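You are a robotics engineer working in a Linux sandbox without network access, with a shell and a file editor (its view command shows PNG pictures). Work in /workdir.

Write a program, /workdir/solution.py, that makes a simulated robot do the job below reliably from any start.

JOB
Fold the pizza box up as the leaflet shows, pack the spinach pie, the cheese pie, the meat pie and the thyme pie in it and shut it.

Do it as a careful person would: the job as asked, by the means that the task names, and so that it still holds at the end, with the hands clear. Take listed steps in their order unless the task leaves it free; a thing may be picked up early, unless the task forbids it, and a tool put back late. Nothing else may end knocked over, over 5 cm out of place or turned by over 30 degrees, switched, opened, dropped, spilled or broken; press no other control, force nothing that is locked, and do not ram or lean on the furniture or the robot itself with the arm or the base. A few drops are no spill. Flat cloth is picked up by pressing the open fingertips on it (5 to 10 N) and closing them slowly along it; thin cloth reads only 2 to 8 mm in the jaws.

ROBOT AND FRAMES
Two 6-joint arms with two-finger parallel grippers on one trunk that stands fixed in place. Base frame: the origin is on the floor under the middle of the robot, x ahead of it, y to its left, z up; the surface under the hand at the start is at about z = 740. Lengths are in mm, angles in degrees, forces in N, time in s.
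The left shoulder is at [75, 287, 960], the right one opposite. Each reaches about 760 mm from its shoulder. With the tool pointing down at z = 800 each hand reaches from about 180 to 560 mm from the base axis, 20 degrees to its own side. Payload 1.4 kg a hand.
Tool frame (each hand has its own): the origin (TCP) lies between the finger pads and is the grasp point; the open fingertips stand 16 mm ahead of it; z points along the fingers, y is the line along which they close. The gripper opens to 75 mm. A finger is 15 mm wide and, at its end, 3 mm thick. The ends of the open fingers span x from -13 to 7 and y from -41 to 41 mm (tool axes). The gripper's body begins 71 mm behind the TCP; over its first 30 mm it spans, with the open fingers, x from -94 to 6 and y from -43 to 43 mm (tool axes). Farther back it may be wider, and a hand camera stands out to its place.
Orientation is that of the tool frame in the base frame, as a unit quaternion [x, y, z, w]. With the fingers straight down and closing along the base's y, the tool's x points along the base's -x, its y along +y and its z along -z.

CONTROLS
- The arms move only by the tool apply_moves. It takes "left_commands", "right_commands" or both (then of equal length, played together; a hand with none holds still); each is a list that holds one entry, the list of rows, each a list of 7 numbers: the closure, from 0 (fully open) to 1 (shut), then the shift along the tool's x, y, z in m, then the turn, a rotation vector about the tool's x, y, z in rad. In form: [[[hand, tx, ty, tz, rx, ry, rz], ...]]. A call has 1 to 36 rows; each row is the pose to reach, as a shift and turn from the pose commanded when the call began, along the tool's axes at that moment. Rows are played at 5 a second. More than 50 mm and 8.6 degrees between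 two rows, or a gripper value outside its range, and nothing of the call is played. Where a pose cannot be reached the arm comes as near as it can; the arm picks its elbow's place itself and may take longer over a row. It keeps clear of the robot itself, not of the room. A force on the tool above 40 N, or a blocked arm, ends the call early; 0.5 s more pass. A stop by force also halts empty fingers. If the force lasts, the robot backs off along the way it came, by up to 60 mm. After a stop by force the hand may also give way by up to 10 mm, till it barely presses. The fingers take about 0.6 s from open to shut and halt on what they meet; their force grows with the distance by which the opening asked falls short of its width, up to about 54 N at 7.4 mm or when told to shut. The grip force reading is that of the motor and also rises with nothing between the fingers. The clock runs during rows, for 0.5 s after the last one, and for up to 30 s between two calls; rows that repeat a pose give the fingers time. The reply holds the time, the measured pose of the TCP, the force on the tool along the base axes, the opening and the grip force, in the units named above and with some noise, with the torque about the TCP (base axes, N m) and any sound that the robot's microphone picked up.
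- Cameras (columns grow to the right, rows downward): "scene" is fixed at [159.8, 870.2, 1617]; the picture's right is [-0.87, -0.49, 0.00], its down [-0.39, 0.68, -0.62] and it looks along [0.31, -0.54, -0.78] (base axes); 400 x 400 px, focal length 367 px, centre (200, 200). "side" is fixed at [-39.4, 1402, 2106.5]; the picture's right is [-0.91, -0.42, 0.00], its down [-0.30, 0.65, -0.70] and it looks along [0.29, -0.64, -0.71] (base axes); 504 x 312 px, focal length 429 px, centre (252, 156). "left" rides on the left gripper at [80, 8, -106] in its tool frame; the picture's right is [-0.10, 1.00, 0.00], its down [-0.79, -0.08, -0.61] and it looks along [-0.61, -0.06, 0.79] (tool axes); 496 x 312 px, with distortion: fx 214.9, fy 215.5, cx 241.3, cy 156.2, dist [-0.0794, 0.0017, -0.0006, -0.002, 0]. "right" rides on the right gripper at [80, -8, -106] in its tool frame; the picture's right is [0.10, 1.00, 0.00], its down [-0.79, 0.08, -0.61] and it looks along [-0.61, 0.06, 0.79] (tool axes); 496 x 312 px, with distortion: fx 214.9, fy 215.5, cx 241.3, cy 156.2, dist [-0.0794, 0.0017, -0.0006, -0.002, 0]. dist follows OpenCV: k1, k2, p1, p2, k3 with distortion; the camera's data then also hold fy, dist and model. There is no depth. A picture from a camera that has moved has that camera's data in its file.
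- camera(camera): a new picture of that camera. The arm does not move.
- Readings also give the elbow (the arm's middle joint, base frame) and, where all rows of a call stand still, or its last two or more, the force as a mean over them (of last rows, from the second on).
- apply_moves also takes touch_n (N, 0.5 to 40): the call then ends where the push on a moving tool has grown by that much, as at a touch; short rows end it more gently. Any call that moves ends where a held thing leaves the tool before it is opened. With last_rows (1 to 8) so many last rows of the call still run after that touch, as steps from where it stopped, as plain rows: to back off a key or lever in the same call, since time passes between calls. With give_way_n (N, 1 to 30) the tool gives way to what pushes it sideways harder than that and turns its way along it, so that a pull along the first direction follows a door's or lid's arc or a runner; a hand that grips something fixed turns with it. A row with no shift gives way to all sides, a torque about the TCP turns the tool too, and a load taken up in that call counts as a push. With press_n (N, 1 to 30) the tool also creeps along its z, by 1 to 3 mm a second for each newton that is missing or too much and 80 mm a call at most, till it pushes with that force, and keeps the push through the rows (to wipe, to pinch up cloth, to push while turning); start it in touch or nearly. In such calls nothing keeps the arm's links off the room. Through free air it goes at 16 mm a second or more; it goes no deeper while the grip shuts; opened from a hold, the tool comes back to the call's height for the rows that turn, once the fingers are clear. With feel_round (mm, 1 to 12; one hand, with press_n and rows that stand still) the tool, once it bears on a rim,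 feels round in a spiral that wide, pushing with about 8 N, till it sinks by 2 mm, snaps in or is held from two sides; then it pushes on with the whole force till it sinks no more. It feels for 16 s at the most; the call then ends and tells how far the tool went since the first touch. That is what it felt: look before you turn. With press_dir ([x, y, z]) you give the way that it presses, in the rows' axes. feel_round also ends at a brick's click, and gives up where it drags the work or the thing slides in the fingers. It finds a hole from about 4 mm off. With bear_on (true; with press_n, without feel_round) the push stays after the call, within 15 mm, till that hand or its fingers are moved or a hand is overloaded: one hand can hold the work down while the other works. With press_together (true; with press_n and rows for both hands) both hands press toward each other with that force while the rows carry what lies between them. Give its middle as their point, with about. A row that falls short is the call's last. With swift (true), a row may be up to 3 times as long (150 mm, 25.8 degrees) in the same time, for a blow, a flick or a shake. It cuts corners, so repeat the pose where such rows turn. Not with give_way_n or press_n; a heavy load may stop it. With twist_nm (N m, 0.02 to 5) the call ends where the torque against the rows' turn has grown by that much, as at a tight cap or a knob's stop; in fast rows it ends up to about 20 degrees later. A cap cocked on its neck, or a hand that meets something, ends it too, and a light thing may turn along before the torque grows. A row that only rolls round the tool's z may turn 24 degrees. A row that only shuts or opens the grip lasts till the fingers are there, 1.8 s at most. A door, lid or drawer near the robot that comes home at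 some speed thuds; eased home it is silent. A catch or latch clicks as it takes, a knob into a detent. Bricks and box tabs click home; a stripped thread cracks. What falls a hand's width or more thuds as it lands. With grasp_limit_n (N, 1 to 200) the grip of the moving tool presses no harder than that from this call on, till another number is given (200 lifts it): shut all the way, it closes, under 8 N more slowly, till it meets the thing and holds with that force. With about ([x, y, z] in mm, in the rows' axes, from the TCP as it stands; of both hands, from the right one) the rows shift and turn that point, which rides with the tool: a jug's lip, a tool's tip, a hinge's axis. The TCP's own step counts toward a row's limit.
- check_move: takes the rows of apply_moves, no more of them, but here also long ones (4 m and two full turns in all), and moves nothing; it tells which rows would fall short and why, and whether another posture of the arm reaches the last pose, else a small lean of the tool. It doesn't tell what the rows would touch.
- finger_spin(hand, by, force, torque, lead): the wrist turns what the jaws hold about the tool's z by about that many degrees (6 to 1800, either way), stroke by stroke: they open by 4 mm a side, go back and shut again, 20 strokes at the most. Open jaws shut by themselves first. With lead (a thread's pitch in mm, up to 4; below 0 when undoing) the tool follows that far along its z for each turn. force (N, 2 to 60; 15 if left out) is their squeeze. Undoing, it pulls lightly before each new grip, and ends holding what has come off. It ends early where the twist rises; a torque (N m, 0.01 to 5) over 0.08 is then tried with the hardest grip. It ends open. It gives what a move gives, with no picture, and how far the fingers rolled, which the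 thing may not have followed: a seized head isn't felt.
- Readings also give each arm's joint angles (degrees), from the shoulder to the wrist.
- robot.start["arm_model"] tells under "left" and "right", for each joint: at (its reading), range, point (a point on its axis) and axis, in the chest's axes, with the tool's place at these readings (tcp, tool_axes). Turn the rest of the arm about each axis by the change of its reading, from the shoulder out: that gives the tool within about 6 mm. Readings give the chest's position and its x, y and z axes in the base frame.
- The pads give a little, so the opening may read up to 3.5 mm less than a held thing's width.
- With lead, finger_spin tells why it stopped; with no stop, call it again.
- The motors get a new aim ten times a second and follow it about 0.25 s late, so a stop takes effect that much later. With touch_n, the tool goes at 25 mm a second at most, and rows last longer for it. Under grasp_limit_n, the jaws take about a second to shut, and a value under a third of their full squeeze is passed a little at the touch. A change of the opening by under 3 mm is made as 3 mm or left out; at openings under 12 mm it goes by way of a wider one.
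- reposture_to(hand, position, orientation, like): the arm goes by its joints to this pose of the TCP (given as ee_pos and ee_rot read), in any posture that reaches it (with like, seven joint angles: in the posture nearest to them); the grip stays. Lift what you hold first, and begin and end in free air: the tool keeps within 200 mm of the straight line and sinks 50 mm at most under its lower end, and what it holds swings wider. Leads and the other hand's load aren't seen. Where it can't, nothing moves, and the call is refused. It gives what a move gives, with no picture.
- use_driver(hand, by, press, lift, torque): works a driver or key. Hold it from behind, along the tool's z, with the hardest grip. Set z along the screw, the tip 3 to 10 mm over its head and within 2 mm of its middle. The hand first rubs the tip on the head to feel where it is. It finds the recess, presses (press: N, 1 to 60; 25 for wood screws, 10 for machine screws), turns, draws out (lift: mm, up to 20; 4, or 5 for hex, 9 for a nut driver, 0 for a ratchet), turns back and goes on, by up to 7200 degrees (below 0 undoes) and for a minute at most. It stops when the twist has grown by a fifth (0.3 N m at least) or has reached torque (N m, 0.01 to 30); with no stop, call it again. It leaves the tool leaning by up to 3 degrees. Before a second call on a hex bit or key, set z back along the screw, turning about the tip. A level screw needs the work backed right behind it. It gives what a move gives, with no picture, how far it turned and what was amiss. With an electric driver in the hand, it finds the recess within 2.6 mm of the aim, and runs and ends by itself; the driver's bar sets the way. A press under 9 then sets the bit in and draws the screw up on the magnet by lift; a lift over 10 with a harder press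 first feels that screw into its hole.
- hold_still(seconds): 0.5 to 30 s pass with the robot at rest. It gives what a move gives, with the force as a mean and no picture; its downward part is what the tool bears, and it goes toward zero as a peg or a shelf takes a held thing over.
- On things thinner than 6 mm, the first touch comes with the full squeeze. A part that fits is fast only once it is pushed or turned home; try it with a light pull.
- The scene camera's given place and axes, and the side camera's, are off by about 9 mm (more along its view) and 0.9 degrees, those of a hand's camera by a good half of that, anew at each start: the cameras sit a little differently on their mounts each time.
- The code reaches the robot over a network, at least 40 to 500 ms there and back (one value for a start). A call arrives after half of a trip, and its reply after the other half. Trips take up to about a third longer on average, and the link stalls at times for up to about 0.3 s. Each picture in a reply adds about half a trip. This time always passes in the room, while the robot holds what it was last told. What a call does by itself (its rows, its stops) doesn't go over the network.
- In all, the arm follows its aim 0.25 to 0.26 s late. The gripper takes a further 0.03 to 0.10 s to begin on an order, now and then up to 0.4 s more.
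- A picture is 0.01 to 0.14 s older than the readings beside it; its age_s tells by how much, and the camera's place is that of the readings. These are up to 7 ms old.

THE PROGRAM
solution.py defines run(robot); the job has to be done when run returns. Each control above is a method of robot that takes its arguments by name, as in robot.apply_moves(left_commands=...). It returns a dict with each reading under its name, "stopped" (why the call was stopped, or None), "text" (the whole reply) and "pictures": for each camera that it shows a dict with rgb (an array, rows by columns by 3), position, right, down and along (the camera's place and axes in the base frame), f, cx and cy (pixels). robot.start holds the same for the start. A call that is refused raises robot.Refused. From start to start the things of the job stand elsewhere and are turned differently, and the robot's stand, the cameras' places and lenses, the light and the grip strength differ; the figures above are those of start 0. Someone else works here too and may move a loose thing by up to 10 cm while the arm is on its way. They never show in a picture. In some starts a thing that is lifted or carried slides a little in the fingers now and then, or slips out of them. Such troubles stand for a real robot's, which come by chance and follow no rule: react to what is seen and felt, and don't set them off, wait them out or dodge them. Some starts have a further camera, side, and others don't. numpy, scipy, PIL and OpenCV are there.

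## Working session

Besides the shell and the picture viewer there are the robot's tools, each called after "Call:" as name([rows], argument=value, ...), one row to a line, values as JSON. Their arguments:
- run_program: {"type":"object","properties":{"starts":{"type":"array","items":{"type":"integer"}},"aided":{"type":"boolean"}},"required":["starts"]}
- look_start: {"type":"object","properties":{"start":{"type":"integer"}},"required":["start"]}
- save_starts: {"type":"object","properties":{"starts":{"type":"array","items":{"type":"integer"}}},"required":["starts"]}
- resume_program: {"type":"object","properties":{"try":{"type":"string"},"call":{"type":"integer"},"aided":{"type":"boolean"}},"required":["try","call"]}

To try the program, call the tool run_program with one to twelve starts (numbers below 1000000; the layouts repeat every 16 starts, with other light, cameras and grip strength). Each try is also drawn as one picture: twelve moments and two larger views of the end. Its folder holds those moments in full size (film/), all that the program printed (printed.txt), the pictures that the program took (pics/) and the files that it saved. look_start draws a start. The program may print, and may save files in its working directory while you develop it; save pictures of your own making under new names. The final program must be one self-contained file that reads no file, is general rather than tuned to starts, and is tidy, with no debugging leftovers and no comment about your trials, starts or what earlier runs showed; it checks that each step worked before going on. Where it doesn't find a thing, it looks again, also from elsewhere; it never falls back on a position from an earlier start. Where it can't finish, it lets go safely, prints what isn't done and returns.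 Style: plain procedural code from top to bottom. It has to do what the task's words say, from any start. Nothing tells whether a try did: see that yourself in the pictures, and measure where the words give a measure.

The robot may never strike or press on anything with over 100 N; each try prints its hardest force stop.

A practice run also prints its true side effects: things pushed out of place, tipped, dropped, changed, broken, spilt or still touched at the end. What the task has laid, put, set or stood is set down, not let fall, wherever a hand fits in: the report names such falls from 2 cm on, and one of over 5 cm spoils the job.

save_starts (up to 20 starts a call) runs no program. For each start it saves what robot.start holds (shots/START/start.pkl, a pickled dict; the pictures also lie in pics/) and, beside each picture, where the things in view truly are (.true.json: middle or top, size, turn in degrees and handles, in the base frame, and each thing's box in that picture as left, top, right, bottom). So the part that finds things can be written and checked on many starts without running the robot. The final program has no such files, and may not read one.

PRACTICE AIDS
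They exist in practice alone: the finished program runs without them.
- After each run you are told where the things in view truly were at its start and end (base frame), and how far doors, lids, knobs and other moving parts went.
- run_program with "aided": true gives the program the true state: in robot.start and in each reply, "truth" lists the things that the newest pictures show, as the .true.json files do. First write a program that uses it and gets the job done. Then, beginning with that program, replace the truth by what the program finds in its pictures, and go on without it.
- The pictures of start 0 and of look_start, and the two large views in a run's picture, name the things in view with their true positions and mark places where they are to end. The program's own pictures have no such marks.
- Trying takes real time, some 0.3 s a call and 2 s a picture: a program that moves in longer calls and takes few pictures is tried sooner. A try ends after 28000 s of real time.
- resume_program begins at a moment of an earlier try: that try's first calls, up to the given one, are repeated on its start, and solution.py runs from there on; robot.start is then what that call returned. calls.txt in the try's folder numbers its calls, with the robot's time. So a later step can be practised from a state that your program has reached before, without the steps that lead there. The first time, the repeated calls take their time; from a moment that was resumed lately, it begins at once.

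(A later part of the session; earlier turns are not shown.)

```bash
cd /workdir; sed -n 1,560p src/50_steps.py
```

```text
# ---------------------------------------------------------------- finding the box

def level(point, height):
    return np.array([point[0], point[1], TABLE + height])


def heading(job):
    return turn(UP, job.x[2])


def at(job, u, v, height):
    return heading(job) @ (u, v, 0) + (job.x[0], job.x[1], TABLE + height)


def supposing(job, views, changes):
    """A fit of the views with some numbers of the box's state set anew, each given as (index, spread, value)."""
    trial = SimpleNamespace(**{**vars(job), "x": job.x.copy(), "P": job.P.copy()})
    for change in changes:
        loosen(trial, *change)
    x, P, counts = fit_views(trial, views)
    met, shown = counts.sum(0)
    covered = sum(card_covered(job, view, x[BOX]) for view in views)
    return SimpleNamespace(x=x, P=P, share=met / max(shown, 1), merit=covered - 5 * (shown - met) - 250 * bool(changes))


def observe(job, *cameras, views=(), guesses=()):
    """Updates the estimate from new pictures, trying guesses at creases too. Tells if the box lay elsewhere."""
    views, before = [*views, *look(job, *cameras)], job.x[:3].copy()
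    fits = [supposing(job, views, changes) for changes in [[], *guesses]]
    if max(fit.share for fit in fits) < 0.7:
        views += look(job, *(camera for camera in ("scene", "side") if camera in job.robot.start["pictures"] and camera not in cameras))
        fits = [supposing(job, views, changes) for changes in [[], *guesses]]
        for place, score in [find_box(job, view) for view in views]:
            if score > 0.3:
                fits += [supposing(job, views, [*zip(range(3), (15, 15, 3), place), *changes]) for changes in [[], *guesses]]
    best = max(fits, key=lambda fit: fit.merit)
    LOGP('   fit', cameras, ' '.join('%.2f/%d' % (fit.share, fit.merit - fits[0].merit) for fit in fits), when=len(fits) > 1 + len(guesses) or best is not fits[0])
    job.x, job.P, job.share = best.x, best.P, best.share
    return np.linalg.norm((job.x[:3] - before) * (1, 1, 3)) > 30


def recheck(job, hand, guesses=()):
    """Looks once more from where a hand is about to start its work."""
    unsettle(job, 1.5, 0.3)
    if observe(job, hand, guesses=guesses):
        raise Failed("the box has moved")


def unsettle(job, shift, swing):
    """Lets the box's place be less sure, as after it has been touched."""
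    for index, spread in enumerate((shift, shift, swing)):
        loosen(job, index, spread)


def view_from(job, hand, target, distance, roll=0, least_lean=0):
    """Brings a hand to where its camera sees the target in the free half of its picture."""
    def poses_of(style):
        R = downward(job, hand, target, *style[:2])
        return [(target - R @ (style[2] * unit([-0.28, 0, 0.96]) + (80, 0, -106)), R, 75)]

    styles = [(lean, roll * share, distance + extra) for extra in (0, 60) for share in (1, 0.6, 0)
              for lean in range(least_lean, 61, 10)]
    style = choose(job, hand, styles, poses_of, 25)
    if style is None:
        return False
    travel(job, hand, *poses_of(style)[0])
    return True


def facing(job, hand):
    """The quarter turn from the box's u axis that a hand's camera faces most nearly."""
    x = aimed_pose(job, hand)[1][:, 0] @ heading(job)
    return 90 * round(np.degrees(np.arctan2(-x[1], -x[0])) / 90)


def survey(job, *spots, hand="left", way=None, distance=250, guesses=()):
    """Looks at the box around some points (u, v) with a hand's camera, facing this many degrees from its u axis."""
    views, way = [], facing(job, hand) if way is None else way
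    for spot in spots:
        target = at(job, *spot, 0)
        away = target - job.arm[hand].points[0]
        roll = job.x[2] + way - np.degrees(np.arctan2(away[1], away[0]))
        view_from(job, hand, target, distance, (roll + 180) % 360 - 180)
        views += look(job, hand)
    observe(job, "scene", views=views, guesses=guesses)


def park(job, hand):
    view_from(job, hand, np.array([400.0, 430.0 if hand == "left" else -400.0, TABLE]), 350)


def calibrate(job, hand, sights):
    """Learns how an arm truly stands by looking at the box, with several guesses at its wrist while that is unsure."""
    pitch, yaw = PART[hand].start + 3, PART[hand].start + 4
    for u, v, distance, roll, lean in sights:
        if view_from(job, hand, at(job, u, v, 0), distance, roll, lean):
            views = look(job, hand)
            learn_mount(job, views[0])
            guesses = [[(pitch, 3, a), (yaw, 3, b)] for a in (-6, 0, 6) for b in (-5, 0, 5)]
            observe(job, views=views, guesses=guesses if job.P[yaw, yaw] > 2.5 ** 2 else ())


def felt_height(job, hand, local, height):
    """Learns from a point of the hand that rests on something at this height over the table."""
    p, R = pose(job, hand)
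    point, row = p + R @ local, np.zeros(len(job.x))
    row[PART[hand]] = error_effects(job.arm[hand], job.x[PART[hand]], job.q[hand], point)[2]
    miss = TABLE + height - point[2]
    if -7 < miss < 16:
        measure(job, row, miss, 0.8)


def touch_down(job, hand, p, R, opening, height):
    """Feels for a surface that should lie just under the fingertips at this pose. Tells if it is there."""
    follow(job, hand, [(p + 8 * UP, R, opening)], speed=8)
    settle(job, hand, p + 8 * UP, R, opening, within=1.5)
    for step in (11, 5, 5, 5, 5):
        before, (aim, axes) = pose(job, hand)[0][2], aimed_pose(job, hand)
        if follow(job, hand, [(aim - step * UP, axes, opening)], speed=3) or before - pose(job, hand)[0][2] < 0.4 * step:
            LOGP('   touch %.1f' % (pose(job, hand)[0][2] - p[2]))
            felt_height(job, hand, TIP, height)
            return True
    return False


def tap(job, hand, spot):
    """Tells whether the shut fingertips find the table at a spot."""
    def poses_of(lean):
        R = downward(job, hand, spot, lean, 0)
        return [(level(spot, rise) - R @ TIP, R, 0) for rise in (60, 0)]

    lean = choose(job, hand, (0, 12, 24, 34), poses_of, 10)
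    if lean is None:
        return False
    above, on = poses_of(lean)
    travel(job, hand, *above)
    found = touch_down(job, hand, *on, 0)
    follow(job, hand, [above], speed=14)
    return found


def feel_table_edge(job):
    """Taps the table before the blank, to learn how near to the robot the box may be slid."""
    frames = panel_frames(job.x[BOX])
    x, off, job.table_edge = 250, 250, job.x[0] - 118
    while job.table_edge - off > 12:
        y = next(y for y in range(int(job.x[1]) - 100, -900, -20) if from_card(frames, level((x, y), 0)) > 20)
        if tap(job, "left", level((x, y), 0)):
            job.table_edge = x
        else:
            off = x
        x = (off + job.table_edge) / 2
    LOGP('table edge', job.table_edge)


# ---------------------------------------------------------------- raising a flap that lies flat

WIDTH = {"near side": 53.2, "far side": 53.2, "near wing": 43.1, "far wing": 43.1, "flap": 44.3}
LEVEL_TILT = -2.4
DEPTH = {"near side": 22, "far side": 22, "near wing": 11.5, "far wing": 11.5, "flap": 16.3}
# Rows for which a crease is held over: walls and wings are to stay square, the flap to keep some spring.
LINGER = {"near side": 45, "far side": 50, "near wing": 45, "far wing": 45, "flap": 13}
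SIDE_PLACES, WING_PLACES = (0, -30, 30, -60, 60, -84, 84), (0, -40, 40)
PLACES = {"near side": SIDE_PLACES, "far side": SIDE_PLACES, "near wing": WING_PLACES, "far wing": WING_PLACES,
          "flap": (0, -30, 30, -58, 58)}


def hinge(job, name, along):
    """A point on a crease, and the level direction from there out over its flap."""
    parent, point, axis, _ = PANELS[name]
    R, t = (part[NAMES.index(parent)] for part in panel_frames(job.x[BOX]))
    axis = np.array([*axis, 0.0])
    return R @ ((*point, 0) + along * axis) + t, unit(cross(UP, R @ axis))


def rising(out, degrees):
    return out * np.cos(np.radians(degrees)) + UP * np.sin(np.radians(degrees))


def jaws(out, side, tilt, inner_tip, opening):
    """The pose with one fingertip at a point and the other further out, the hand tilted inward."""
    R = tool_axes(rising(out, tilt - 90), side * rising(out, tilt))
    return inner_tip + rising(out, tilt) * opening / 2 - R @ TIP, R


def flap_site(job, name, tilts, overhang, last_pose):
    """Where along a flap, which way round and how far tilted the left hand can work on it, or None."""
    def site_of(style):
        crease, out = hinge(job, name, style[0])
        return SimpleNamespace(hand="left", name=name, along=style[0], side=style[1], tilt=style[2],
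                               crease=crease, out=out, extra=0.0)

    def poses_of(style):
        site = site_of(style)
        tip, wide, last = last_pose(site)
        return [(*jaws(site.out, site.side, 0, tip + 70 * UP, wide), wide),
                (*jaws(site.out, site.side, -3, tip, wide), wide), last]

    places = [along for along in PLACES[name] if hinge(job, name, along)[0][0] > job.table_edge - overhang]
    for tilt in tilts:
        style = choose(job, "left", [(along, side, tilt) for along in places for side in (1, -1)], poses_of)
        if style:
            return site_of(style)
    return None


def pinning_site(job, name, tilts, inset, gap):
    def last_pose(site):
        tip = site.crease - inset * site.out
        wide = min(75, inset + 8 + WIDTH[name] * np.cos(np.radians(job.x[CREASE[name]])))
        return tip, wide, (*jaws(site.out, site.side, site.tilt, tip, gap), gap)

    return flap_site(job, name, tilts, -8, last_pose)


def clamping_site(job, name, tilts):
    def last_pose(site):
        wide = WIDTH[name] * np.cos(np.radians(job.x[CREASE[name]])) + 18
        return site.crease - 12 * site.out, wide, (*fork_pose(site, grip_depth(job, name), 92 + site.tilt, 2 + site.tilt), 3)

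    return flap_site(job, name, tilts, 28, last_pose)


def straddle(job, site, spare, wide):
    """Sets one fingertip a little beyond a flap's edge and the other on the card inside its crease."""
    hand, name = site.hand, site.name
    for above in (True, False):
        site.crease, site.out = hinge(job, name, site.along)
        angle = np.radians(job.x[CREASE[name]])
        site.reach = WIDTH[name] * np.cos(angle) + HALF_CARD * np.sin(angle)
        site.tip = site.crease + (site.reach + spare - wide) * site.out + HALF_CARD * UP
        p, R = jaws(site.out, site.side, LEVEL_TILT, site.tip, wide)
        if above:
            travel(job, hand, p + (WIDTH[name] * np.sin(angle) + 45) * UP, R, wide)
            recheck(job, hand)
    follow(job, hand, [(p + 6 * UP, R, wide)], speed=12, grasp_limit_n=200)
    settle(job, hand, p + 6 * UP, R, wide, within=1.2)
    aim, axes = aimed_pose(job, hand)
    follow(job, hand, [(aim - 11 * UP, axes, wide)], speed=3)
    felt_height(job, hand, TIP, 1.2)


def pinned(job, site, tilt, gap, newtons, slant, share=0.0):
    """The pose to command for the inner fingertip to pin the card down, pushing inward by a share of that."""
    force = -newtons * ((1 + site.extra) * UP + slant * site.out)
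    return bearing(job, site.hand, *jaws(site.out, site.side, tilt, site.tip, gap), force, site.tip + share * gap * site.out)


def pin(job, site, tilt, gap, newtons, slant, share, opening):
    """Pins the card down, and makes up for what the push then lacks."""
    follow(job, site.hand, [(*pinned(job, site, tilt, gap, newtons, slant, share), opening)], speed=14, rest=2)
    site.extra = float(np.clip(site.extra + 1 - (force_on(job, site.hand)[2] + 1.5) / newtons, -0.2, 0.3))


def leave(job, site, tilt, gap):
    """Eases off a flap, lets it spring back and rises."""
    hand, out, side = site.hand, site.out, site.side
    follow(job, hand, [(*pinned(job, site, tilt, 75, 6, 0), 75)], speed=14, rest=2)
    follow(job, hand, [(*jaws(out, side, tilt, site.tip + 5 * UP, 75), 75)], speed=20, spin=6, rest=0)


def pinch_flap(job, site, inset):
    """Pinches a low flap's edge against a fingertip that pins the card, and tilts it up. Tells if it held."""
    hand, start = site.hand, job.x[CREASE[site.name]]
    wide = min(75, WIDTH[site.name] + inset + 10)
    straddle(job, site, 4.5, wide)
    gap = min(wide - 8, site.reach + inset)
    follow(job, hand, [(*pinned(job, site, LEVEL_TILT, wide, 11, 0.33, 0.45), wide)], speed=14, rest=0)
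    site.tip = site.crease + (site.reach - gap) * site.out + HALF_CARD * UP
    follow(job, hand, [(*pinned(job, site, LEVEL_TILT, gap, 11, 0.33, 0.45), gap - 1)], rest=4)
    pin(job, site, LEVEL_TILT, gap, 25, 0.2, 0.1, gap - 1)
    follow(job, hand, [(*pinned(job, site, LEVEL_TILT, gap, 25, 0.2, 0.1), 0)], rest=3, grasp_limit_n=20)
    held, last = opening_of(job, hand) > WIDTH[site.name] - 12, 0
    if held:
        way = [(*pinned(job, site, tilt, gap, np.interp(tilt, (22, 45), (25, 16)), np.interp(tilt, (18, 45), (0.2, -0.3)), -0.2), 0)
               for tilt in np.linspace(0, site.tilt, int(site.tilt / 2.5))]
        stopped = follow(job, hand, way, speed=30, spin=6, rest=25)
        held, last = not stopped and opening_of(job, hand) > WIDTH[site.name] - 16, site.tilt
    DEBUG(job, site, 'pinch')
    leave(job, site, last, gap)
    follow(job, hand, [(*jaws(site.out, site.side, 0, site.tip + 65 * UP, 75), 75)], speed=14, spin=6)
    loosen(job, CREASE[site.name], 6, max(start, 0.65 * (site.tilt + start + inset / 2 - 12) if held else 8))
    unsettle(job, 4, 1.2)
    return held


def fork_pose(site, depth, angle, tilt):
    """The pose whose outer pad has a flap's edge that deep, while the inner fingertip rides on its face."""
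    out, width, slant = site.out, WIDTH[site.name], np.radians(angle - tilt)
    gap = min(width * np.cos(slant), depth / np.tan(slant)) + 3 * np.sin(slant)
    edge = site.crease + width * rising(out, angle) + HALF_CARD * np.sin(slant) * rising(out, tilt)
    return jaws(out, site.side, tilt, edge + depth * rising(out, tilt - 90) - gap * rising(out, tilt), gap)


def grip_depth(job, name):
    return min(DEPTH[name], WIDTH[name] * np.sin(np.radians(job.x[CREASE[name]])) - HALF_CARD)


def press_flap(job, site, radius):
    """Parts the jaws a little round a leaning flap, and presses it right down with the outer fingertip."""
    def pressed(angle, newtons, opening):
        tip = site.crease + radius * rising(site.out, angle) + HALF_CARD * rising(site.out, angle - 90)
        p, R = jaws(site.out, site.side, site.tilt, tip - opening * rising(site.out, site.tilt), opening)
        return (*bearing(job, site.hand, p, R, -newtons * (UP + 0.3 * site.out), tip), opening)

    first = 90 + site.tilt
    follow(job, site.hand, [(*pressed(first, 7, 3)[:2], 0)], speed=14, rest=1)
    follow(job, site.hand, [pressed(first, 8, 13)], rest=2, sliding=True)
    DEBUG(job, site, 'parted')
    way = [pressed(first + (152 - first) * share, 8 + 5 * share, 13) for share in np.linspace(0, 1, 7)]
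    follow(job, site.hand, way, speed=14, rest=LINGER[site.name], sliding=True)
    DEBUG(job, site, 'pressed')
    follow(job, site.hand, [pressed(first, 6, 13), pressed(first, 2, 13)], speed=14, rest=0, sliding=True)


def stand_flap(job, site):
    """Shuts the jaws on a flap that is part way up, which stands it between them, and tilts it inward."""
    hand = site.hand
    straddle(job, site, 7, min(75, WIDTH[site.name] * np.cos(np.radians(job.x[CREASE[site.name]])) + 18))
    start, depth, bend = job.x[CREASE[site.name]], grip_depth(job, site.name), 87 + site.tilt
    way = [(*fork_pose(site, depth, angle, 0), 0) for angle in np.linspace(start, 90, 20)]
    if start > 30:
        follow(job, hand, [(*way[0][:2], job.grip[hand])], rest=0)
    follow(job, hand, way[:1], rest=4, grasp_limit_n=22)
    follow(job, hand, way[1:], rest=2)
    held = 0.8 < opening_of(job, hand) < 9
    way = [fork_pose(site, depth, 90 + tilt, tilt) for tilt in np.arange(site.tilt, -1, -3.0)[::-1]]
    if held:
        further = (36 if start < 50 else 30) <= site.tilt < 60
        follow(job, hand, [(p - 3 * UP, R, 0) for p, R in way], speed=14, rest=LINGER[site.name] if site.tilt > 60 else 25, grasp_limit_n=50)
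        DEBUG(job, site, 'stand')
        if further:
            press_flap(job, site, WIDTH[site.name] - depth)
            bend = 150
        follow(job, hand, [(p, R, job.grip[hand]) for p, R in way[::-2]], speed=25, spin=6.5, rest=0, sliding=True)
    follow(job, hand, [(*way[0], 55)], rest=3)
    follow(job, hand, [(way[0][0] + 45 * UP, way[0][1], 55)], speed=14)
    loosen(job, CREASE[site.name], 8, max(start, rest_angle(bend)) if held else start)
    for ear in (name for name in NAMES if PANELS[name][0] == site.name):
        loosen(job, CREASE[ear], 8, min(job.x[CREASE[ear]], -8 * (bend > 140)))
    unsettle(job, 6, 2)


def rest_angle(bend):
    """The angle that a crease springs back to after it has been held bent for some seconds."""
    return 0.63 * bend - 5


def raise_flap(job, name, least, place=None):
    """Works a flap up stage by stage, with the box kept near a place, till it stays at the least angle or more."""
    point, axis = np.array(PANELS[name][1:3])
    spots = [point * (1, 0.9) + out * np.array([-axis[1], axis[0]]) for out in (50, -110)]
    for attempt in range(10):
        angle = job.x[CREASE[name]]
        if angle >= least:
            return
        least -= 2 * (angle > least - 10)
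        if place:
            shift_box(job, place, [point * (1.25 if angle < 19 else 0.85, 1)])
        if angle < 19:
            deep = angle < 3.5 and attempt > 0
            site = pinning_site(job, name, *(((17,), 20, 70) if deep else ((45, 40, 35, 30, 22), 2, WIDTH[name])))
            site and pinch_flap(job, site, 24 if deep else 2)
        elif site := clamping_site(job, name, (62, 48, 42, 37, 33, 30, 22, 12)):
            stand_flap(job, site)
        if not site:
            raise Failed("the %s is out of reach" % name)
        angles = np.clip(job.x[CREASE[name]] + np.array([-30, 30]), 3, 85)
        survey(job, *spots, guesses=[[(CREASE[name], 8, angle)] for angle in angles])
        AFTER(job, name)
    raise Failed("the %s does not stay up" % name)


# ---------------------------------------------------------------- moving and holding the box

def room_at(job, place):
    """The room that the box would have there, to the tray and to whatever stands beyond it."""
    points = placed(panel_frames(np.r_[place, job.x[3:17]]), EDGE_PANEL, EDGE_POINT)
    return min(job.far_limit - points[:, 0].max(), from_tray(job.tray, points) - 12)


def support_at(job, place, needs):
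    """How far onto the table the box's middle strip and some further points (u, v) of it would lie there."""
    points = np.array([(-45, -100), (-45, 350), *needs])
    return (points @ turn(UP, place[2])[0, :2]).min() + place[0] - job.table_edge


def best_place(job, wish, needs):
    """The place nearest to the wish that the box can slide to."""
    now = job.x[:3]
    needed = min(0, room_at(job, now) - 2)
    steps = np.stack(np.meshgrid(np.arange(-120, 121, 8), np.arange(0, 300, 12), (-12, -6, 0, 6, 12)), -1).reshape(-1, 3)
    for step in sorted(steps, key=lambda step: np.linalg.norm(step * (2, 1, 6))):
        place = wish + step
        if support_at(job, place, needs) >= 12 and room_at(job, place) >= 0 and \
                all(room_at(job, now + share * (place - now)) >= needed for share in np.linspace(0.1, 0.9, 9)):
            return place
    return now.copy()


def wall_grip(place, u, v, side, rise, lean=0):
    B = turn(UP, place[2])
    R = B @ turn((1, 0, 0), -lean) @ tool_axes(-UP, (side, 0, 0))
    return B @ (u, v, 0) + (place[0], place[1], TABLE + 28 + rise) - R @ TIP, R


def shift_box(job, wish, needs=()):
    """Slides the box by a standing side wall to the best place near the wish, or beside it after a setback."""
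    wish = np.add(wish, ((0.0, 0, 0), (0, 0, 0), (14, 36, -2), (-6, -30, 4))[job.setbacks % 4])
    for _ in range(3):
        goal = best_place(job, wish, needs)
        if np.linalg.norm((goal - job.x[:3]) * (1, 0.6, 4)) < 16 and support_at(job, job.x[:3], needs) > 2:
            return
        styles = [(name, v, side) for v in (40, 0, 70, -40) for name in ("near side", "far side") for side in (1, -1)
                  if job.x[CREASE[name]] > 45]

        def poses_of(style):
            u = PANELS[style[0]][1][0]
            return [(*wall_grip(place, u, *style[1:], rise), 56) for place in (job.x[:3], goal) for rise in (50, 0)]

        style = choose(job, "left", styles, poses_of)
        if style is None:
            raise Failed("no wall to slide the box by is in reach")
        name, v, side = style
        u = PANELS[name][1][0]
        top = u + np.sign(u) * 30 * np.cos(np.radians(job.x[CREASE[name]]))
        travel(job, "left", *wall_grip(job.x[:3], top, v, side, 55), 56)
        recheck(job, "left")
        start = job.x[:3].copy()
        follow(job, "left", [(*wall_grip(start, top, v, side, 0), 56)], grasp_limit_n=40)
        follow(job, "left", [(*wall_grip(start, u, v, side, 0), 0)], rest=6)
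        if 0.8 < opening_of(job, "left") < 6:
            follow(job, "left", [(*wall_grip(start + share * (goal - start), u, v, side, 4), 0)
                                 for share in np.linspace(0, 1, 9)], speed=8, spin=2)
            settle(job, "left", *wall_grip(goal, u, v, side, 2), 0, within=3)
            for index in range(3):
                loosen(job, index, 0.1, goal[index])
        p, R = aimed_pose(job, "left")
        follow(job, "left", [(p, R, 56)], rest=3)
        follow(job, "left", [(p + 55 * UP, R, 56)], speed=14)
        unsettle(job, 6, 2)
        loosen(job, CREASE[name], 2)
        survey(job, (0, 30))
        LOGP('shift', style, goal, job.x[:3])


def hold_box(job, hand, spots, way, leans, newtons, height=3):
    """Presses the box down with both fingertips of a hand, which point this many degrees from its u axis."""
    ahead = heading(job) @ turn(UP, way)[:, 0]

    def poses_of(style):
        R = tool_axes(rising(ahead, style[1] - 90), style[2] * cross(UP, ahead))
        return [(at(job, *style[0], height + rise) - R @ TIP, R, 36) for rise in (70, 0)]

    style = choose(job, hand, [(spot, lean, side) for spot in spots for lean in leans for side in (1, -1)], poses_of, 15)
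    if style is None:
        raise Failed("the %s hand finds no place to hold the box" % hand)
    above, (p, R, _) = poses_of(style)
    travel(job, hand, *above)
    recheck(job, hand)
    follow(job, hand, [(p + 5 * UP, R, 36)], speed=12, rest=0)
    follow(job, hand, [(p - 5 * UP, R, 36)], speed=3, rest=0)
    for _ in range(3):
        follow(job, hand, [(*pressing(job, hand, p, R, newtons, p + R @ TIP), 36)], rest=2)
        if force_on(job, hand)[2] > 0.7 * newtons:
            return [above, (p + 6 * UP, R, 36)]
        p = p - 5 * UP
    raise Failed("the %s hand does not find the box under it" % hand)


def facing_from(job, hand, u, v):
    """The direction from an arm's foot to a point of the box, in degrees from its u axis."""
    away = (at(job, u, v, 0) - job.arm[hand].points[0]) @ heading(job)
    return np.degrees(np.arctan2(away[1], away[0]))


def let_go(job, hand, hold):
    follow(job, hand, hold[::-1], speed=12)
    unsettle(job, 2, 0.5)


# ---------------------------------------------------------------- the ears

def ear_grip(job, name, style, angle, rise):
    """The pose with the jaws round an ear that is bent by this angle, and the wrist near its crease."""
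    (u, v), (side, slant, _) = np.sign(PANELS[name][1]), style
    lean = 30 * np.cos(np.radians(job.x[CREASE[PANELS[name][0]]])) * max(0, 1 - angle / 60)
    way = heading(job) @ (-u * np.sin(np.radians(angle)), v * np.cos(np.radians(angle)), 0)
    R = tool_axes(rising(way, slant - 90), side * cross(way, UP))
    return at(job, u * (96.5 + lean), v * 98.3, 33 + rise) + 46 * way - R @ TIP, R


def fold_ear(job, name, bend=146):
    """Takes an ear between the jaws and turns it about its crease, far enough for it to stay square."""
    ear, wall = CREASE[name], CREASE[PANELS[name][0]]

    def poses_of(style):
        first = max(job.x[ear], -10) + style[2]
        return [(*ear_grip(job, name, style, angle, rise), 40) for angle, rise in ((first, 50), (first, 0), (50, 0), (100, 0), (bend, 0))]

    style = choose(job, "left", [(*grip, lead) for lead in (0, 15, 28) for grip in ((1, 0), (-1, 24), (-1, 12), (-1, 0))], poses_of, 12)
    if style is None:
        raise Failed("the %s is out of reach" % name)
    travel(job, "left", *poses_of(style)[0][:2], 75)
    recheck(job, "left", [[(ear, 6, job.x[ear] + change)] for change in (-18, 18)])
    first = max(job.x[ear], -10) + style[2]
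    wide = min(75, 44 + 1.4 * (first - job.x[ear]))
    follow(job, "left", [(*ear_grip(job, name, style, first, rise), wide) for rise in (45, 0)], grasp_limit_n=22)
    follow(job, "left", [(*ear_grip(job, name, style, first, 0), 0)], rest=7)
    held = 0.8 < opening_of(job, "left") < 6
    if held:
        follow(job, "left", [(*ear_grip(job, name, style, angle, 0), 0) for angle in np.linspace(first, bend, 24)], spin=7.5, rest=40)
        LOGP(name, style, '%.0f' % first, opening_of(job, "left"))
        held = 0.8 < opening_of(job, "left") < 6 and np.abs(job.aim["left"] - job.q["left"]).max() < 12
        first = rest_angle(bend)
        follow(job, "left", [(*ear_grip(job, name, style, angle, 0), 0) for angle in np.linspace(bend, first, 10)], spin=7.5)
        loosen(job, ear, 3, first)
    follow(job, "left", [(*ear_grip(job, name, style, first, 0), 26)], rest=3)
    follow(job, "left", [(*ear_grip(job, name, style, first, 50), 26)], speed=14)
    loosen(job, wall, 1.5, min(job.x[wall], 91) if held else job.x[wall])
    unsettle(job, 3, 1)
    observe(job, "left", "scene", guesses=[[(ear, 10, angle)] for angle in ((20, 55) if held else (-25, 0, 25, 55))])
    if job.x[ear] < 70:
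        raise Failed("the %s does not stay in" % name)


# ---------------------------------------------------------------- the front wall

def toward(degrees):
    """The direction of a panel, inward and upward, that has been turned this far up from lying flat."""
    return np.array([-np.cos(np.radians(degrees)), np.sin(np.radians(degrees))])


def stage(tip, force, tilt, opening):
    """The pushing fingertip's place and force (inward, up) from the front crease, the hand's tilt and its opening."""
    return SimpleNamespace(tip=np.array(tip, float), force=np.array(force, float), tilt=tilt, opening=opening)


def lifting_stage(front):
    bent = min(front / 16, 1)
    wall = front + 15 * bent
    face = max(wall, 65)
    edge = 53.2 * toward(front) + 6.7 * toward(front + 8 * bent) + 52 * toward(wall)
    force = bent * 2.3 * toward((front + wall) / 2 + 90) - 1.5 * unit(edge)
    return stage(edge - min(17, edge[1] - 3) * toward(face) - 2 * toward(face + 90), force, -40, 0)


def leaning_stage(tip, force, tilt):
    """A stage with the outer fingertip against the upright front wall."""
    return stage(tip, force, tilt, (tip[0] + HALF_CARD) / np.cos(np.radians(tilt)))


def between(a, b):
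    count = int(max(np.linalg.norm(b.tip - a.tip) / 5, abs(b.opening - a.opening) / 3.2, np.linalg.norm(b.force - a.force) / 2, 1))
    return [stage(*(x + (y - x) * (i + 1) / count for x, y in zip(vars(a).values(), vars(b).values()))) for i in range(count)]


def rolling_pose(job, style, stage, back=0.0):
    """The hand's pose at a stage of the roll, its push and the point where that acts."""
    along, side, swing = style
```

```bash
cd /workdir; sed -n 560,832p src/50_steps.py; cat src/80_dev.py; cat m1.py
```

```text
    along, side, swing = style
    crease, out = hinge(job, "front", along)
    point = crease + (back - stage.tip[0]) * out + stage.tip[1] * UP
    p, R = jaws(out, side, stage.tilt, point, stage.opening)
    lean = turn(out, swing)
    return point + lean @ (p - point), lean @ R, stage.force[1] * UP - stage.force[0] * out, point


def clamp_side(job):
    """Holds the near wall upright with the left hand. Gives the way out."""
    hand, u = "left", PANELS["near side"][1][0]
    top = u - 30 * np.cos(np.radians(job.x[CREASE["near side"]]))

    def poses_of(style):
        return [(*wall_grip(job.x[:3], top, style[0], 1, rise, style[1]), 50) for rise in (60, 0)]

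    style = choose(job, hand, [(v, lean) for lean in (14, 7, 0) for v in (45, 60, 25)], poses_of, 15)
    if style is None:
        raise Failed("the near wall is out of reach")
    travel(job, hand, *poses_of(style)[0])
    recheck(job, hand)
    above, low = poses_of(style)
    follow(job, hand, [low], grasp_limit_n=200)
    p, R = wall_grip(job.x[:3], u, style[0], 1, 0, style[1])
    follow(job, hand, [(p, R, 0)], rest=6)
    if not 0.5 < opening_of(job, hand) < 6:
        raise Failed("the left hand does not find the near wall")
    loosen(job, CREASE["near side"], 1, 90)
    unsettle(job, 4, 1.5)
    return [above, (p, R, 50), (p, R, 50), (p, R, 0)]


def weigh_down(job, hold):
    """Presses the box onto the table by the wall in the left hand. That has to stay plumb:
    leaning in it would catch the inner wall's edge, and leaning out it would lift its ear."""
    hand, (p, R, _) = "left", hold[-1]
    follow(job, hand, [(p, R, 0), (*bearing(job, hand, p, R, -24 * UP, p + R @ TIP), 0)], speed=6, spin=2, rest=2)
    for _ in range(3):
        inward = np.degrees(np.arcsin(-pose(job, hand)[1][2, 1])) - 0.3
        LOGP('   plumb %.1f' % inward)
        if abs(inward) < 0.5:
            break
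        aim, axes = aimed_pose(job, hand)
        follow(job, hand, [(aim, turn(heading(job)[:, 1], -inward) @ axes, 0)])


def arch_stage(outer_tip, push):
    """A stage with the wide open jaws astride a front wall that is half rolled."""
    return stage(outer_tip + 75 * toward(130), (push, 0), -50, 75)


def get_under(job, style, first, hold):
    """Tips the box up by the left hand's hold, and slips the right fingertips under the edge of its flat front."""
    hand = "right"
    p, R = rolling_pose(job, style, first, 18)[:2]
    follow(job, hand, [(p + 20 * UP, R, 0)])
    touch_down(job, hand, p - (p + R @ TIP)[2] * UP + (TABLE + 2.8) * UP, R, 0, 2.8)
    p, R = hold[-1][:2]
    tip, pivot = turn(heading(job)[:, 0], -5), at(job, 0, 110, 0)
    follow(job, "left", [(pivot + tip @ (p - pivot) + 8 * UP, tip @ R, 0)], speed=6, spin=2, rest=2)
    under = rolling_pose(job, style, first, -2)[:2]
    follow(job, hand, [(*under, 0)], speed=6)
    settle(job, hand, *under, 0, within=2)


def roll_through(job, style, stages):
    way = []
    for step in (step for a, b in zip(stages, stages[1:]) for step in between(a, b)):
        p, R, force, point = rolling_pose(job, style, step)
        way.append((*bearing(job, "right", p, R, force, point), step.opening))
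    follow(job, "right", way, speed=14, spin=5, rest=2, sliding=True, grasp_limit_n=200)
    TELL(job, 'plan %s %.0f' % (to_box(job, point)[1:], step.opening), "right", 'front top inner fs')


def roll_front(job, hold):
    """Lifts the front wall by the edge of its inner wall and rolls that over the ears. Gives the hand's style."""
    hand = "right"
    front, bent = job.x[CREASE["front"]], job.x[CREASE["top"]] + job.x[CREASE["inner"]]
    lift = [lifting_stage(angle) for angle in np.arange(7, 52, 4.0) if angle >= min(front - 8, 40)]
    over = [stage((-32, 82), (2.4, 0.3), -40, 25), stage((-16, 83), (2.2, 0), -40, 45), stage((0, 84), (2.2, 0), -40, 56),
            stage((10, 84), (5, -0.5), -40, 56), stage((18, 81), (6.5, -2.5), -40, 56), stage((26, 75), (4.5, -3.5), -40, 56)]
    if bent > 48:
        lift, over = [arch_stage((-40, 28), 0)], [arch_stage((-20, 32), 4), arch_stage((-1.5, 32), 7)]
    down = [stage((27, 66), (2.5, -4.5), -40, 56), stage((26, 56), (2, -7), -40, 54), stage((26, 46), (2.5, -9), -36, 48),
            leaning_stage((30, 40), (4, -9), -26), leaning_stage((31, 33), (4, -7), -16), leaning_stage((29, 23), (3, -4), -5),
            leaning_stage((28, 9), (2, -3), 0)]

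    def poses_of(style):
        return [(*rolling_pose(job, style, stage)[:2], stage.opening) for stage in lift[::3] + over + down]

    styles = [(along, side, swing) for swing in (0, 15, 28) for along in (0, 22, -22) for side in (1, -1)]
    style = choose(job, hand, styles, poses_of, 8)
    LOGP('roll', style, front, bent, style and ease(job, hand, poses_of(style)))
    if style is None:
        raise Failed("the front wall is out of reach")
    p, R = rolling_pose(job, style, lift[0], 18)[:2]
    travel(job, hand, p + 70 * UP, R, lift[0].opening)
    recheck(job, hand)
    if front < 12:
        get_under(job, style, lift[0], hold)
    else:
        follow(job, hand, [(*rolling_pose(job, style, lift[0], 18)[:2], lift[0].opening)])
    weigh_down(job, hold)
    roll_through(job, style, lift[:1] + lift + over)
    roll_through(job, style, over[-1:] + down)
    keep(job, 'down')
    return style


def latch_front(job, style):
    """Squeezes the rolled front wall low down, and pushes it down between the pads for its tabs to click home."""
    hand = "right"
    for attempt in range(3):
        if opening_of(job, hand) > 12:
            pushes = [leaning_stage((28, 9), (2, -newtons), 0) for newtons in (3, 11 + 2 * attempt)]
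            roll_through(job, style, pushes[:1] + pushes)
            roll_through(job, style, pushes[::-1] + [leaning_stage((9, 9), (1, 0), 0)])
        follow(job, hand, [(*pose(job, hand), job.grip[hand])], speed=14, sliding=True)
        move_jaws(job, hand, 0, 6, grasp_limit_n=200, sliding=True)
        TELL(job, 'squeezed', hand, 'front top inner')
        if 6 < opening_of(job, hand) < 12:
            move_jaws(job, hand, 0, 7, grasp_limit_n=22, sliding=True)
            resume(job, hand)
            p, R = aimed_pose(job, hand)
            follow(job, hand, [(*pressing(job, hand, p, R, 28, p + R @ TIP), 0)], rest=5, speed=4, sliding=True)
            TELL(job, 'pushed', hand, 'front top inner')
        if job.clicks >= 2 or opening_of(job, hand) <= 6:
            break
    follow(job, hand, [(*pose(job, hand), 0)], speed=14, sliding=True)
    resume(job, hand)
    move_jaws(job, hand, 34, 3)
    p, R = aimed_pose(job, hand)
    follow(job, hand, [(p + 30 * UP, R, 34), (p + 68 * UP - 4 * heading(job)[:, 1], lean_back(job, hand, p, 10) @ R, 34)])


# ---------------------------------------------------------------- the lid

LID_GUESSES = [[(CREASE["back"], 6, back), (CREASE["lid"], 8, lid)] for back, lid in ((85, 72), (70, 45), (52, 20), (33, 8))]


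def lid_point(job, back, lid, local):
    """Where a point of the lid, given as on the flat blank, is at these angles of the back wall and the lid."""
    box = job.x[BOX].copy()
    box[CREASE["back"]], box[CREASE["lid"]] = back, lid
    return placed(panel_frames(box), [NAMES.index("lid")], np.array([local], float))[0]


def raise_back(job):
    """Takes the lid by a wing and swings it up till the back wall stands."""
    hand = "left"

    def top(style):
        return min(92, style[2][1] + 70)

    def grip(style, angle, rise=0.0):
        name, v, leans = style
        R = heading(job) @ turn((1, 0, 0), np.interp(angle, (0, top(style)), leans)) @ tool_axes(-UP, (1, 0, 0))
        return lid_point(job, angle, 0, (PANELS[name][1][0], v, 19)) - R @ (TIP + (0, 0, rise)), R

    def poses_of(style):
        return [(*grip(style, angle, rise), 40) for angle, rise in ((0, 50), (0, 0), (45, 0), (top(style), 0), (44, 55))]

    styles = [(name, v, (first, last)) for last in (26, 20, 14, 7, 0) for first in (-12, 0)
              for name in ("near wing", "far wing") for v in (270, 245)]
    style = choose(job, hand, styles, poses_of, 5)
    if style is None:
        raise Failed("the lid's wings are out of reach")
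    travel(job, hand, *grip(style, 0, 50), 40)
    recheck(job, hand)
    follow(job, hand, [(*grip(style, 0), 40)], grasp_limit_n=20)
    follow(job, hand, [(*grip(style, 0), 0)], rest=6)
    if not 0.8 < opening_of(job, hand) < 6:
        raise Failed("the left hand does not find the lid's wing")
    follow(job, hand, [(*grip(style, angle), 0) for angle in np.linspace(0, top(style), 19)], speed=18, spin=6, rest=45)
    TELL(job, 'back 90 %s' % (style,), hand, 'back lid fw nw flap')
    follow(job, hand, [(*grip(style, angle), 0) for angle in np.linspace(top(style), 44, 9)], speed=18, spin=6)
    follow(job, hand, [(*grip(style, 44), 30)], rest=3)
    follow(job, hand, [(*grip(style, 44, 55), 30)], speed=14)
    loosen(job, CREASE["back"], 6, 30)
    loosen(job, CREASE["lid"], 4, -1)


def poking_pose(job, style, inward, height):
    """The right hand's shut fingers, pointing into the box, with their end at a place from the front crease."""
    along, side, lean, swing = style
    crease, out = hinge(job, "front", along)
    ahead = turn(UP, -swing) @ -out
    R = tool_axes(rising(ahead, lean - 90), side * rising(ahead, lean))
    return crease - inward * out + height * UP - R @ TIP, R


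def guard_front(job):
    """Sets the right fingertips before the front wall, so that the box can't slide away."""
    styles = [(0, side, lean, swing) for lean in (62, 55) for swing in (10, 25) for side in (1, -1)]
    style = choose(job, "right", styles, lambda style: [(*poking_pose(job, style, *place), 0) for place in
                                                        ((-40, 85), (-4, 42), (22, 61))], 12)
    if style is None:
        raise Failed("the front wall is out of reach")
    travel(job, "right", *poking_pose(job, style, -40, 85), 0)
    recheck(job, "right")
    follow(job, "right", [(*poking_pose(job, style, -14, 42), 0)], grasp_limit_n=200)
    settle(job, "right", *poking_pose(job, style, -14, 42), 0, within=1.5)
    aim, axes = aimed_pose(job, "right")
    follow(job, "right", [(aim + 9 * heading(job)[:, 1], axes, 0)], speed=5)
    LOGP('guard', style)
    return style


def shut_lid(job, guard):
    """Pushes the lid over from behind with the fingertips, tucks its flap in and presses it home."""
    hand = "left"
    start = job.x[CREASE["back"]], min(job.x[CREASE["lid"]], 60)

    def push(style, back, lid, off=0.0):
        out, lean = np.array(style) * np.interp(lid, (35, 72), (1, 0.4))
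        behind = heading(job)[:, 1]
        R = heading(job) @ turn((0, 1, 0), -out) @ turn((1, 0, 0), -lean) @ tool_axes(-UP, (0, 1, 0))
        slope = max(back + lid, 105 - lean)
        edge = lid_point(job, back, lid, (0, 349.7, -HALF_CARD))
        across = np.interp(slope, (90, 150), (3.5, 1.5)) * rising(behind, slope - 90) + off * behind
        return edge - np.interp(lid, (20, 75), (25, 36)) * rising(behind, slope) + across - R @ TIP, R

    def pressed(lid, newtons):
        p, R = push(style, 90, lid)
        return (*bearing(job, hand, p, R, -newtons * UP, p + R @ TIP), 0)

    first = list(np.linspace(start, (90, max(6, start[1])), 10))
    first += [(90, lid) for lid in (*range(14, 70, 6), 73.5) if lid > start[1]]
    style = choose(job, hand, [(out, lean) for lean in (20, 12) for out in (28, 40)],
                   lambda style: [(*push(style, *angles, 25), 0) for angles in first[:1]])
    if style is None:
        raise Failed("the lid is out of reach")
    p, R = push(style, *start, 25)
    travel(job, hand, p + 70 * UP, R, 0)
    follow(job, hand, [(p, R, 0)], grasp_limit_n=200)
    stopped = follow(job, hand, [(*push(style, *angles), 0) for angles in first], speed=14)
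    if stopped or np.linalg.norm(pose(job, hand)[0] - push(style, 90, 73.5)[0]) > 22:
        follow(job, hand, [(*push(style, *angles), 0) for angles in first[-5::-2]] + [(p, R, 0), (p + 70 * UP, R, 0)])
        raise Failed("the lid jams")
    settle(job, hand, *push(style, 90, 73.5), 0, within=1.5)
    TELL(job, 'lid 73.5 %s' % (style,), hand, 'back lid fw nw flap ns fs')
    keep(job, 'rests')
    follow(job, "right", [(*poking_pose(job, guard, *place), 0) for place in ((-12, 42), (-12, 74))], speed=8)
    settle(job, "right", *poking_pose(job, guard, -12, 74), 0, within=1.5)
    nudge(job, "right", 27 * heading(job)[:, 1])
    settle(job, "right", *poking_pose(job, guard, 15, 74), 0, tries=1, within=2)
    TELL(job, 'poked', 'right', 'back lid flap')
    nudge(job, hand, push(style, 90, 76)[0] - push(style, 90, 73.5)[0])
    nudge(job, "right", -9 * UP - 2 * heading(job)[:, 1])
    nudge(job, hand, push(style, 90, 80)[0] - push(style, 90, 76)[0])
    TELL(job, 'lid in', hand, 'back lid flap')
    follow(job, "right", [(*poking_pose(job, guard, *place), 0) for place in ((-15, 66), (-50, 85))], speed=8)
    follow(job, hand, [pressed(lid, 3) for lid in (85, 88, 90)], speed=4)
    TELL(job, 'lid 90', hand, 'back lid fw nw flap')
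    follow(job, hand, [pressed(90, 9)], speed=5, rest=65)
    p, R = push(style, 90, 90)
    follow(job, hand, [(p + 8 * UP, R, 0)], speed=5)
    follow(job, hand, [(p + 80 * UP, R, 0)])
    loosen(job, CREASE["back"], 2, 88)
    loosen(job, CREASE["lid"], 3, 91)
    unsettle(job, 4, 1)


def look_at_lid(job):
    """Looks at the box from well above it. Tells if the lid is down."""
    back, lid = CREASE["back"], CREASE["lid"]
    loosen(job, back, 1)
    loosen(job, lid, 3)
    survey(job, (0, 0), way=0, distance=360, guesses=LID_GUESSES)
    park(job, "left")
    return job.x[back] + job.x[lid] > 176 and job.share > 0.8


# ---- development aids
import pickle, os
np.set_printoptions(precision=1,suppress=True,linewidth=220)
TRUE_NAME={'pizza box '+a:b for a,b in {'left side':'near side','right side':'far side','left front ear':'near front ear','right front ear':'far front ear','left back ear':'near back ear','right back ear':'far back ear','front wall':'front','wall top':'top','inner wall':'inner','back wall':'back','lid':'lid','left lid wing':'near wing','right lid wing':'far wing','lid flap':'flap'}.items()}
SHORT={n:(''.join(w[0] for w in n.split()) if ' ' in n else n) for n in NAMES}
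LOG=[]
def true_text(reply,skip0=True):
    T=reply.get('truth') or []
    return ' '.join(f"{SHORT[TRUE_NAME[t['name']]]}={t['now']:.1f}" for t in T if t['name'] in TRUE_NAME and (abs(t['now'])>0.6 or not skip0))+' |'+' '.join(f" {t['centre']} {t['yaw']} tilt {t['tilt']}" for t in T if t['name']=='pizza box')
class Spy:
    def __init__(s,robot): s.r=robot; s.start=robot.start; s.Refused=robot.Refused; s.n=0; s.last=robot.start; s.job=None; s.truth={}; s.aided='truth' in robot.start
    def __getattr__(s,name):
        def call(**kw):
            o=getattr(s.r,name)(**kw); s.n+=1
            if name=='camera':
                for t in o.get('truth') or []: s.truth[t['name']]=t
                LOG.append(dict(n=s.n,cam=kw['camera'],pic={**o['pictures'][kw['camera']],'rgb':cv2.imencode('.png',o['pictures'][kw['camera']]['rgb'])[1]},read={k:v for k,v in s.last.items() if k not in('pictures','text')},truth=o.get('truth'),x=None if s.job is None else s.job.x.copy(),P=None if s.job is None else s.job.P.astype(np.float32)))
                s.cam=o
            elif 'left_ee_pos' in o:
                s.last=o
                extra=[l for l in o['text'].split('\n') if l.split(':')[0] not in o or 'sound' in l or 'heard' in l]
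                if o['stopped'] or extra: print('   #%d'%s.n,(o['stopped'] or '').split(';')[0][11:],*extra)
            return o
        return call
def spy_begin(robot,state=None):
    spy=Spy(robot)
    if state is None: job=begin(spy)
    else:
        job=SimpleNamespace(**pickle.load(open(state,'rb'))); job.robot=spy; spy.n=job.n; spy.last=job.reading
    if isinstance(job.tray,tuple): job.tray=np.r_[job.tray[0][:2],np.degrees(np.arctan2(job.tray[1][1,0],job.tray[1][0,0]))]
    spy.job=job; job.setbacks=0
    return job
def keep(job,tag=''):
    d={k:v for k,v in vars(job).items() if k!='robot'}; d['n']=job.robot.n; d['reading']={k:v for k,v in job.reading.items() if k!='pictures'}
    pickle.dump(d,open(f'state_{job.robot.n}.pkl','wb')); print('== kept',job.robot.n,tag)
def dump(): pickle.dump(LOG,open('log.pkl','wb'))
def to_box(job,p): return (p-[job.x[0],job.x[1],TABLE])@turn(UP,job.x[2])
def tell(job,hand,tag='',cam=None):
    p,R=pose(job,hand); a,Ra=aimed_pose(job,hand); o=job.reading; B=turn(UP,job.x[2])
    g=o[hand+'_opening']/2
    s=f"#{job.robot.n} {tag} tips {to_box(job,p+R@[2,-g,16])} {to_box(job,p+R@[2,g,16])} lag {(p-a)@B} {to_vector(R@Ra.T)@B} F {np.array(o.get(hand+'_mean force',o[hand+'_wrist_force']))@B} op {2*g} {o[hand+'_grip_force']}"
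    if cam:
        look(job,cam); s+=' T: '+true_text(job.robot.cam)
    print(s)
def est(job): return str(job.x[:3])+' '+' '.join(f"{SHORT[n]}={job.x[i]:.0f}" for n,i in CREASE.items() if abs(job.x[i])>0.6)


MOVES=[]
_play=play
def play(job,hand,steps,**o):
    s=_play(job,hand,steps,**o)
    MOVES.append(dict(x=job.x.copy(),n=job.robot.n,hand=hand,aim=steps[-1][0].copy(),q=job.q[hand].copy(),stop=s,read={k:v for k,v in job.reading.items() if k not in('pictures','text','truth')}))
    return s
def dump(): pickle.dump(LOG,open('log.pkl','wb')); pickle.dump(MOVES,open('moves.pkl','wb'))
def truth_of(job,name):
    if not job.robot.aided: return np.nan
    for cam in('scene','left','right'):
        look(job,cam)
        for t in job.robot.cam.get('truth') or []:
            if TRUE_NAME.get(t['name'])==name: return t['now']
    return np.nan
def LOGP(*a,when=True):
    if when: print(*a)
def DEBUG(job,site,tag):
    h=site.hand; o=opening_of(job,h); p,R=pose(job,h)
    print(f"  #{job.robot.n} {SHORT[site.name]} {tag} {site.along},{site.side} tilt {np.degrees(np.arcsin(R[2,1]*site.side)):.0f}/{site.tilt} op {o:.1f}",end='')
def AFTER(job,name):
    t=truth_of(job,name); print(f' -> est {job.x[CREASE[name]]:.0f} true {t:.0f} at {job.x[:3]} sh {job.share:.2f}'+(' BAD' if abs(t-job.x[CREASE[name]])>8 else ''))
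def TRUE(job,*names):
    return ' '.join(w for w in all_truth(job).split('|')[0].split() if w.split('=')[0] in [SHORT[n] for n in names])
def cheat(job,cams=('scene','left')):
    for cam in cams:
        look(job,cam)
        for t in job.robot.cam.get('truth') or []:
            if t['name'] in TRUE_NAME: loosen(job,CREASE[TRUE_NAME[t['name']]],1,t['now'])
def all_truth(job,cams=('scene','left')):
    T={}
    for cam in cams if job.robot.aided else ():
        look(job,cam)
        for t in job.robot.cam.get('truth') or []: T[t['name']]=t
    return true_text({'truth':list(T.values())})
def TELL(job,tag,hand=None,only=None):
    if hand:
        p,R=pose(job,hand); a,Ra=aimed_pose(job,hand); B=heading(job); T=dict(w.split('=') for w in all_truth(job,('scene',hand)).split('|')[0].split())
        print(f"#{job.robot.n} {tag} tip {to_box(job,p+R@(TIP+(0,np.sign(R[:,1]@B[:,1])*opening_of(job,hand)/2,0)))} lag {np.round((p-a)@B).astype(int)} F {np.round(force_on(job,hand)@B).astype(int)} op {opening_of(job,hand)} T:",' '.join(f'{k}={float(T[k]):.0f}' for k in only.split() if k in T))
    else: print(f'#{job.robot.n}',tag,'est',est(job),'sh %.2f\n      T:'%job.share,re.sub(r'\.\d','',all_truth(job)))
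def dev_tray(job):
    look(job,'scene'); P=np.array([t['centre'] for n,t in {**{t['name']:t for t in job.robot.start.get('truth') or []},**job.robot.truth}.items() if n.endswith(' pie')])
    c=P.mean(0); z=(((P-c)[:,:2]@[1,1j])**4).sum(); job.tray=np.r_[c[:2],np.degrees(np.angle(-z))/4]; print('tray',len(P),c)
def resumed(robot):
    import glob
    for f in sorted(glob.glob('/workdir/runs/*/state_*.pkl'))[::-1][:400]:
        r=pickle.load(open(f,'rb'))['reading']
        if abs(r['time']-robot.start['time'])<28 and np.abs(np.array(r['left_ee_pos'])-robot.start['left_ee_pos']).max()<1.5 and np.abs(np.array(r['right_ee_pos'])-robot.start['right_ee_pos']).max()<1.5:
            print('state',f); return spy_begin(robot,f)
    raise Exception('no state')
import traceback,time,sys
FIRST,LAST=0,99
done=[]
def DONE(job,words):
    k=([w for w,_ in STEPS0]+["put the tray back",words]).index(words)
    if k>1: TELL(job,words)
    keep(job,'%d t=%.0f'%(k,job.reading['time'])); done.append(k)
    if k>=LAST: raise SystemExit
def FAILED(job,e):
    print("FAILED",str(e)[:150],[(f.name) for f in traceback.extract_tb(e.__traceback__)][1:]); done.append('F(%s)'%str(e)[:40])
    if 'DRY' in globals() and not os.environ.get('RETRY'): raise SystemExit
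    keep(job,'failed')
STEPS0=list(STEPS); _run=run; _begin=begin
def begin(robot):
    if isinstance(robot,Spy): return _begin(robot)
    return spy_begin(robot) if FIRST==0 or 'DRY' in globals() else resumed(robot)
def run(robot):
    out=sys.stdout
    if 'DRY' not in globals(): sys.stdout=open('log.txt','w',buffering=1); STEPS[:]=STEPS0[FIRST:]
    try: _run(robot)
    except SystemExit: pass
    finally:
        dump(); sys.stdout=out
        if 'DRY' not in globals(): print(*done)
```

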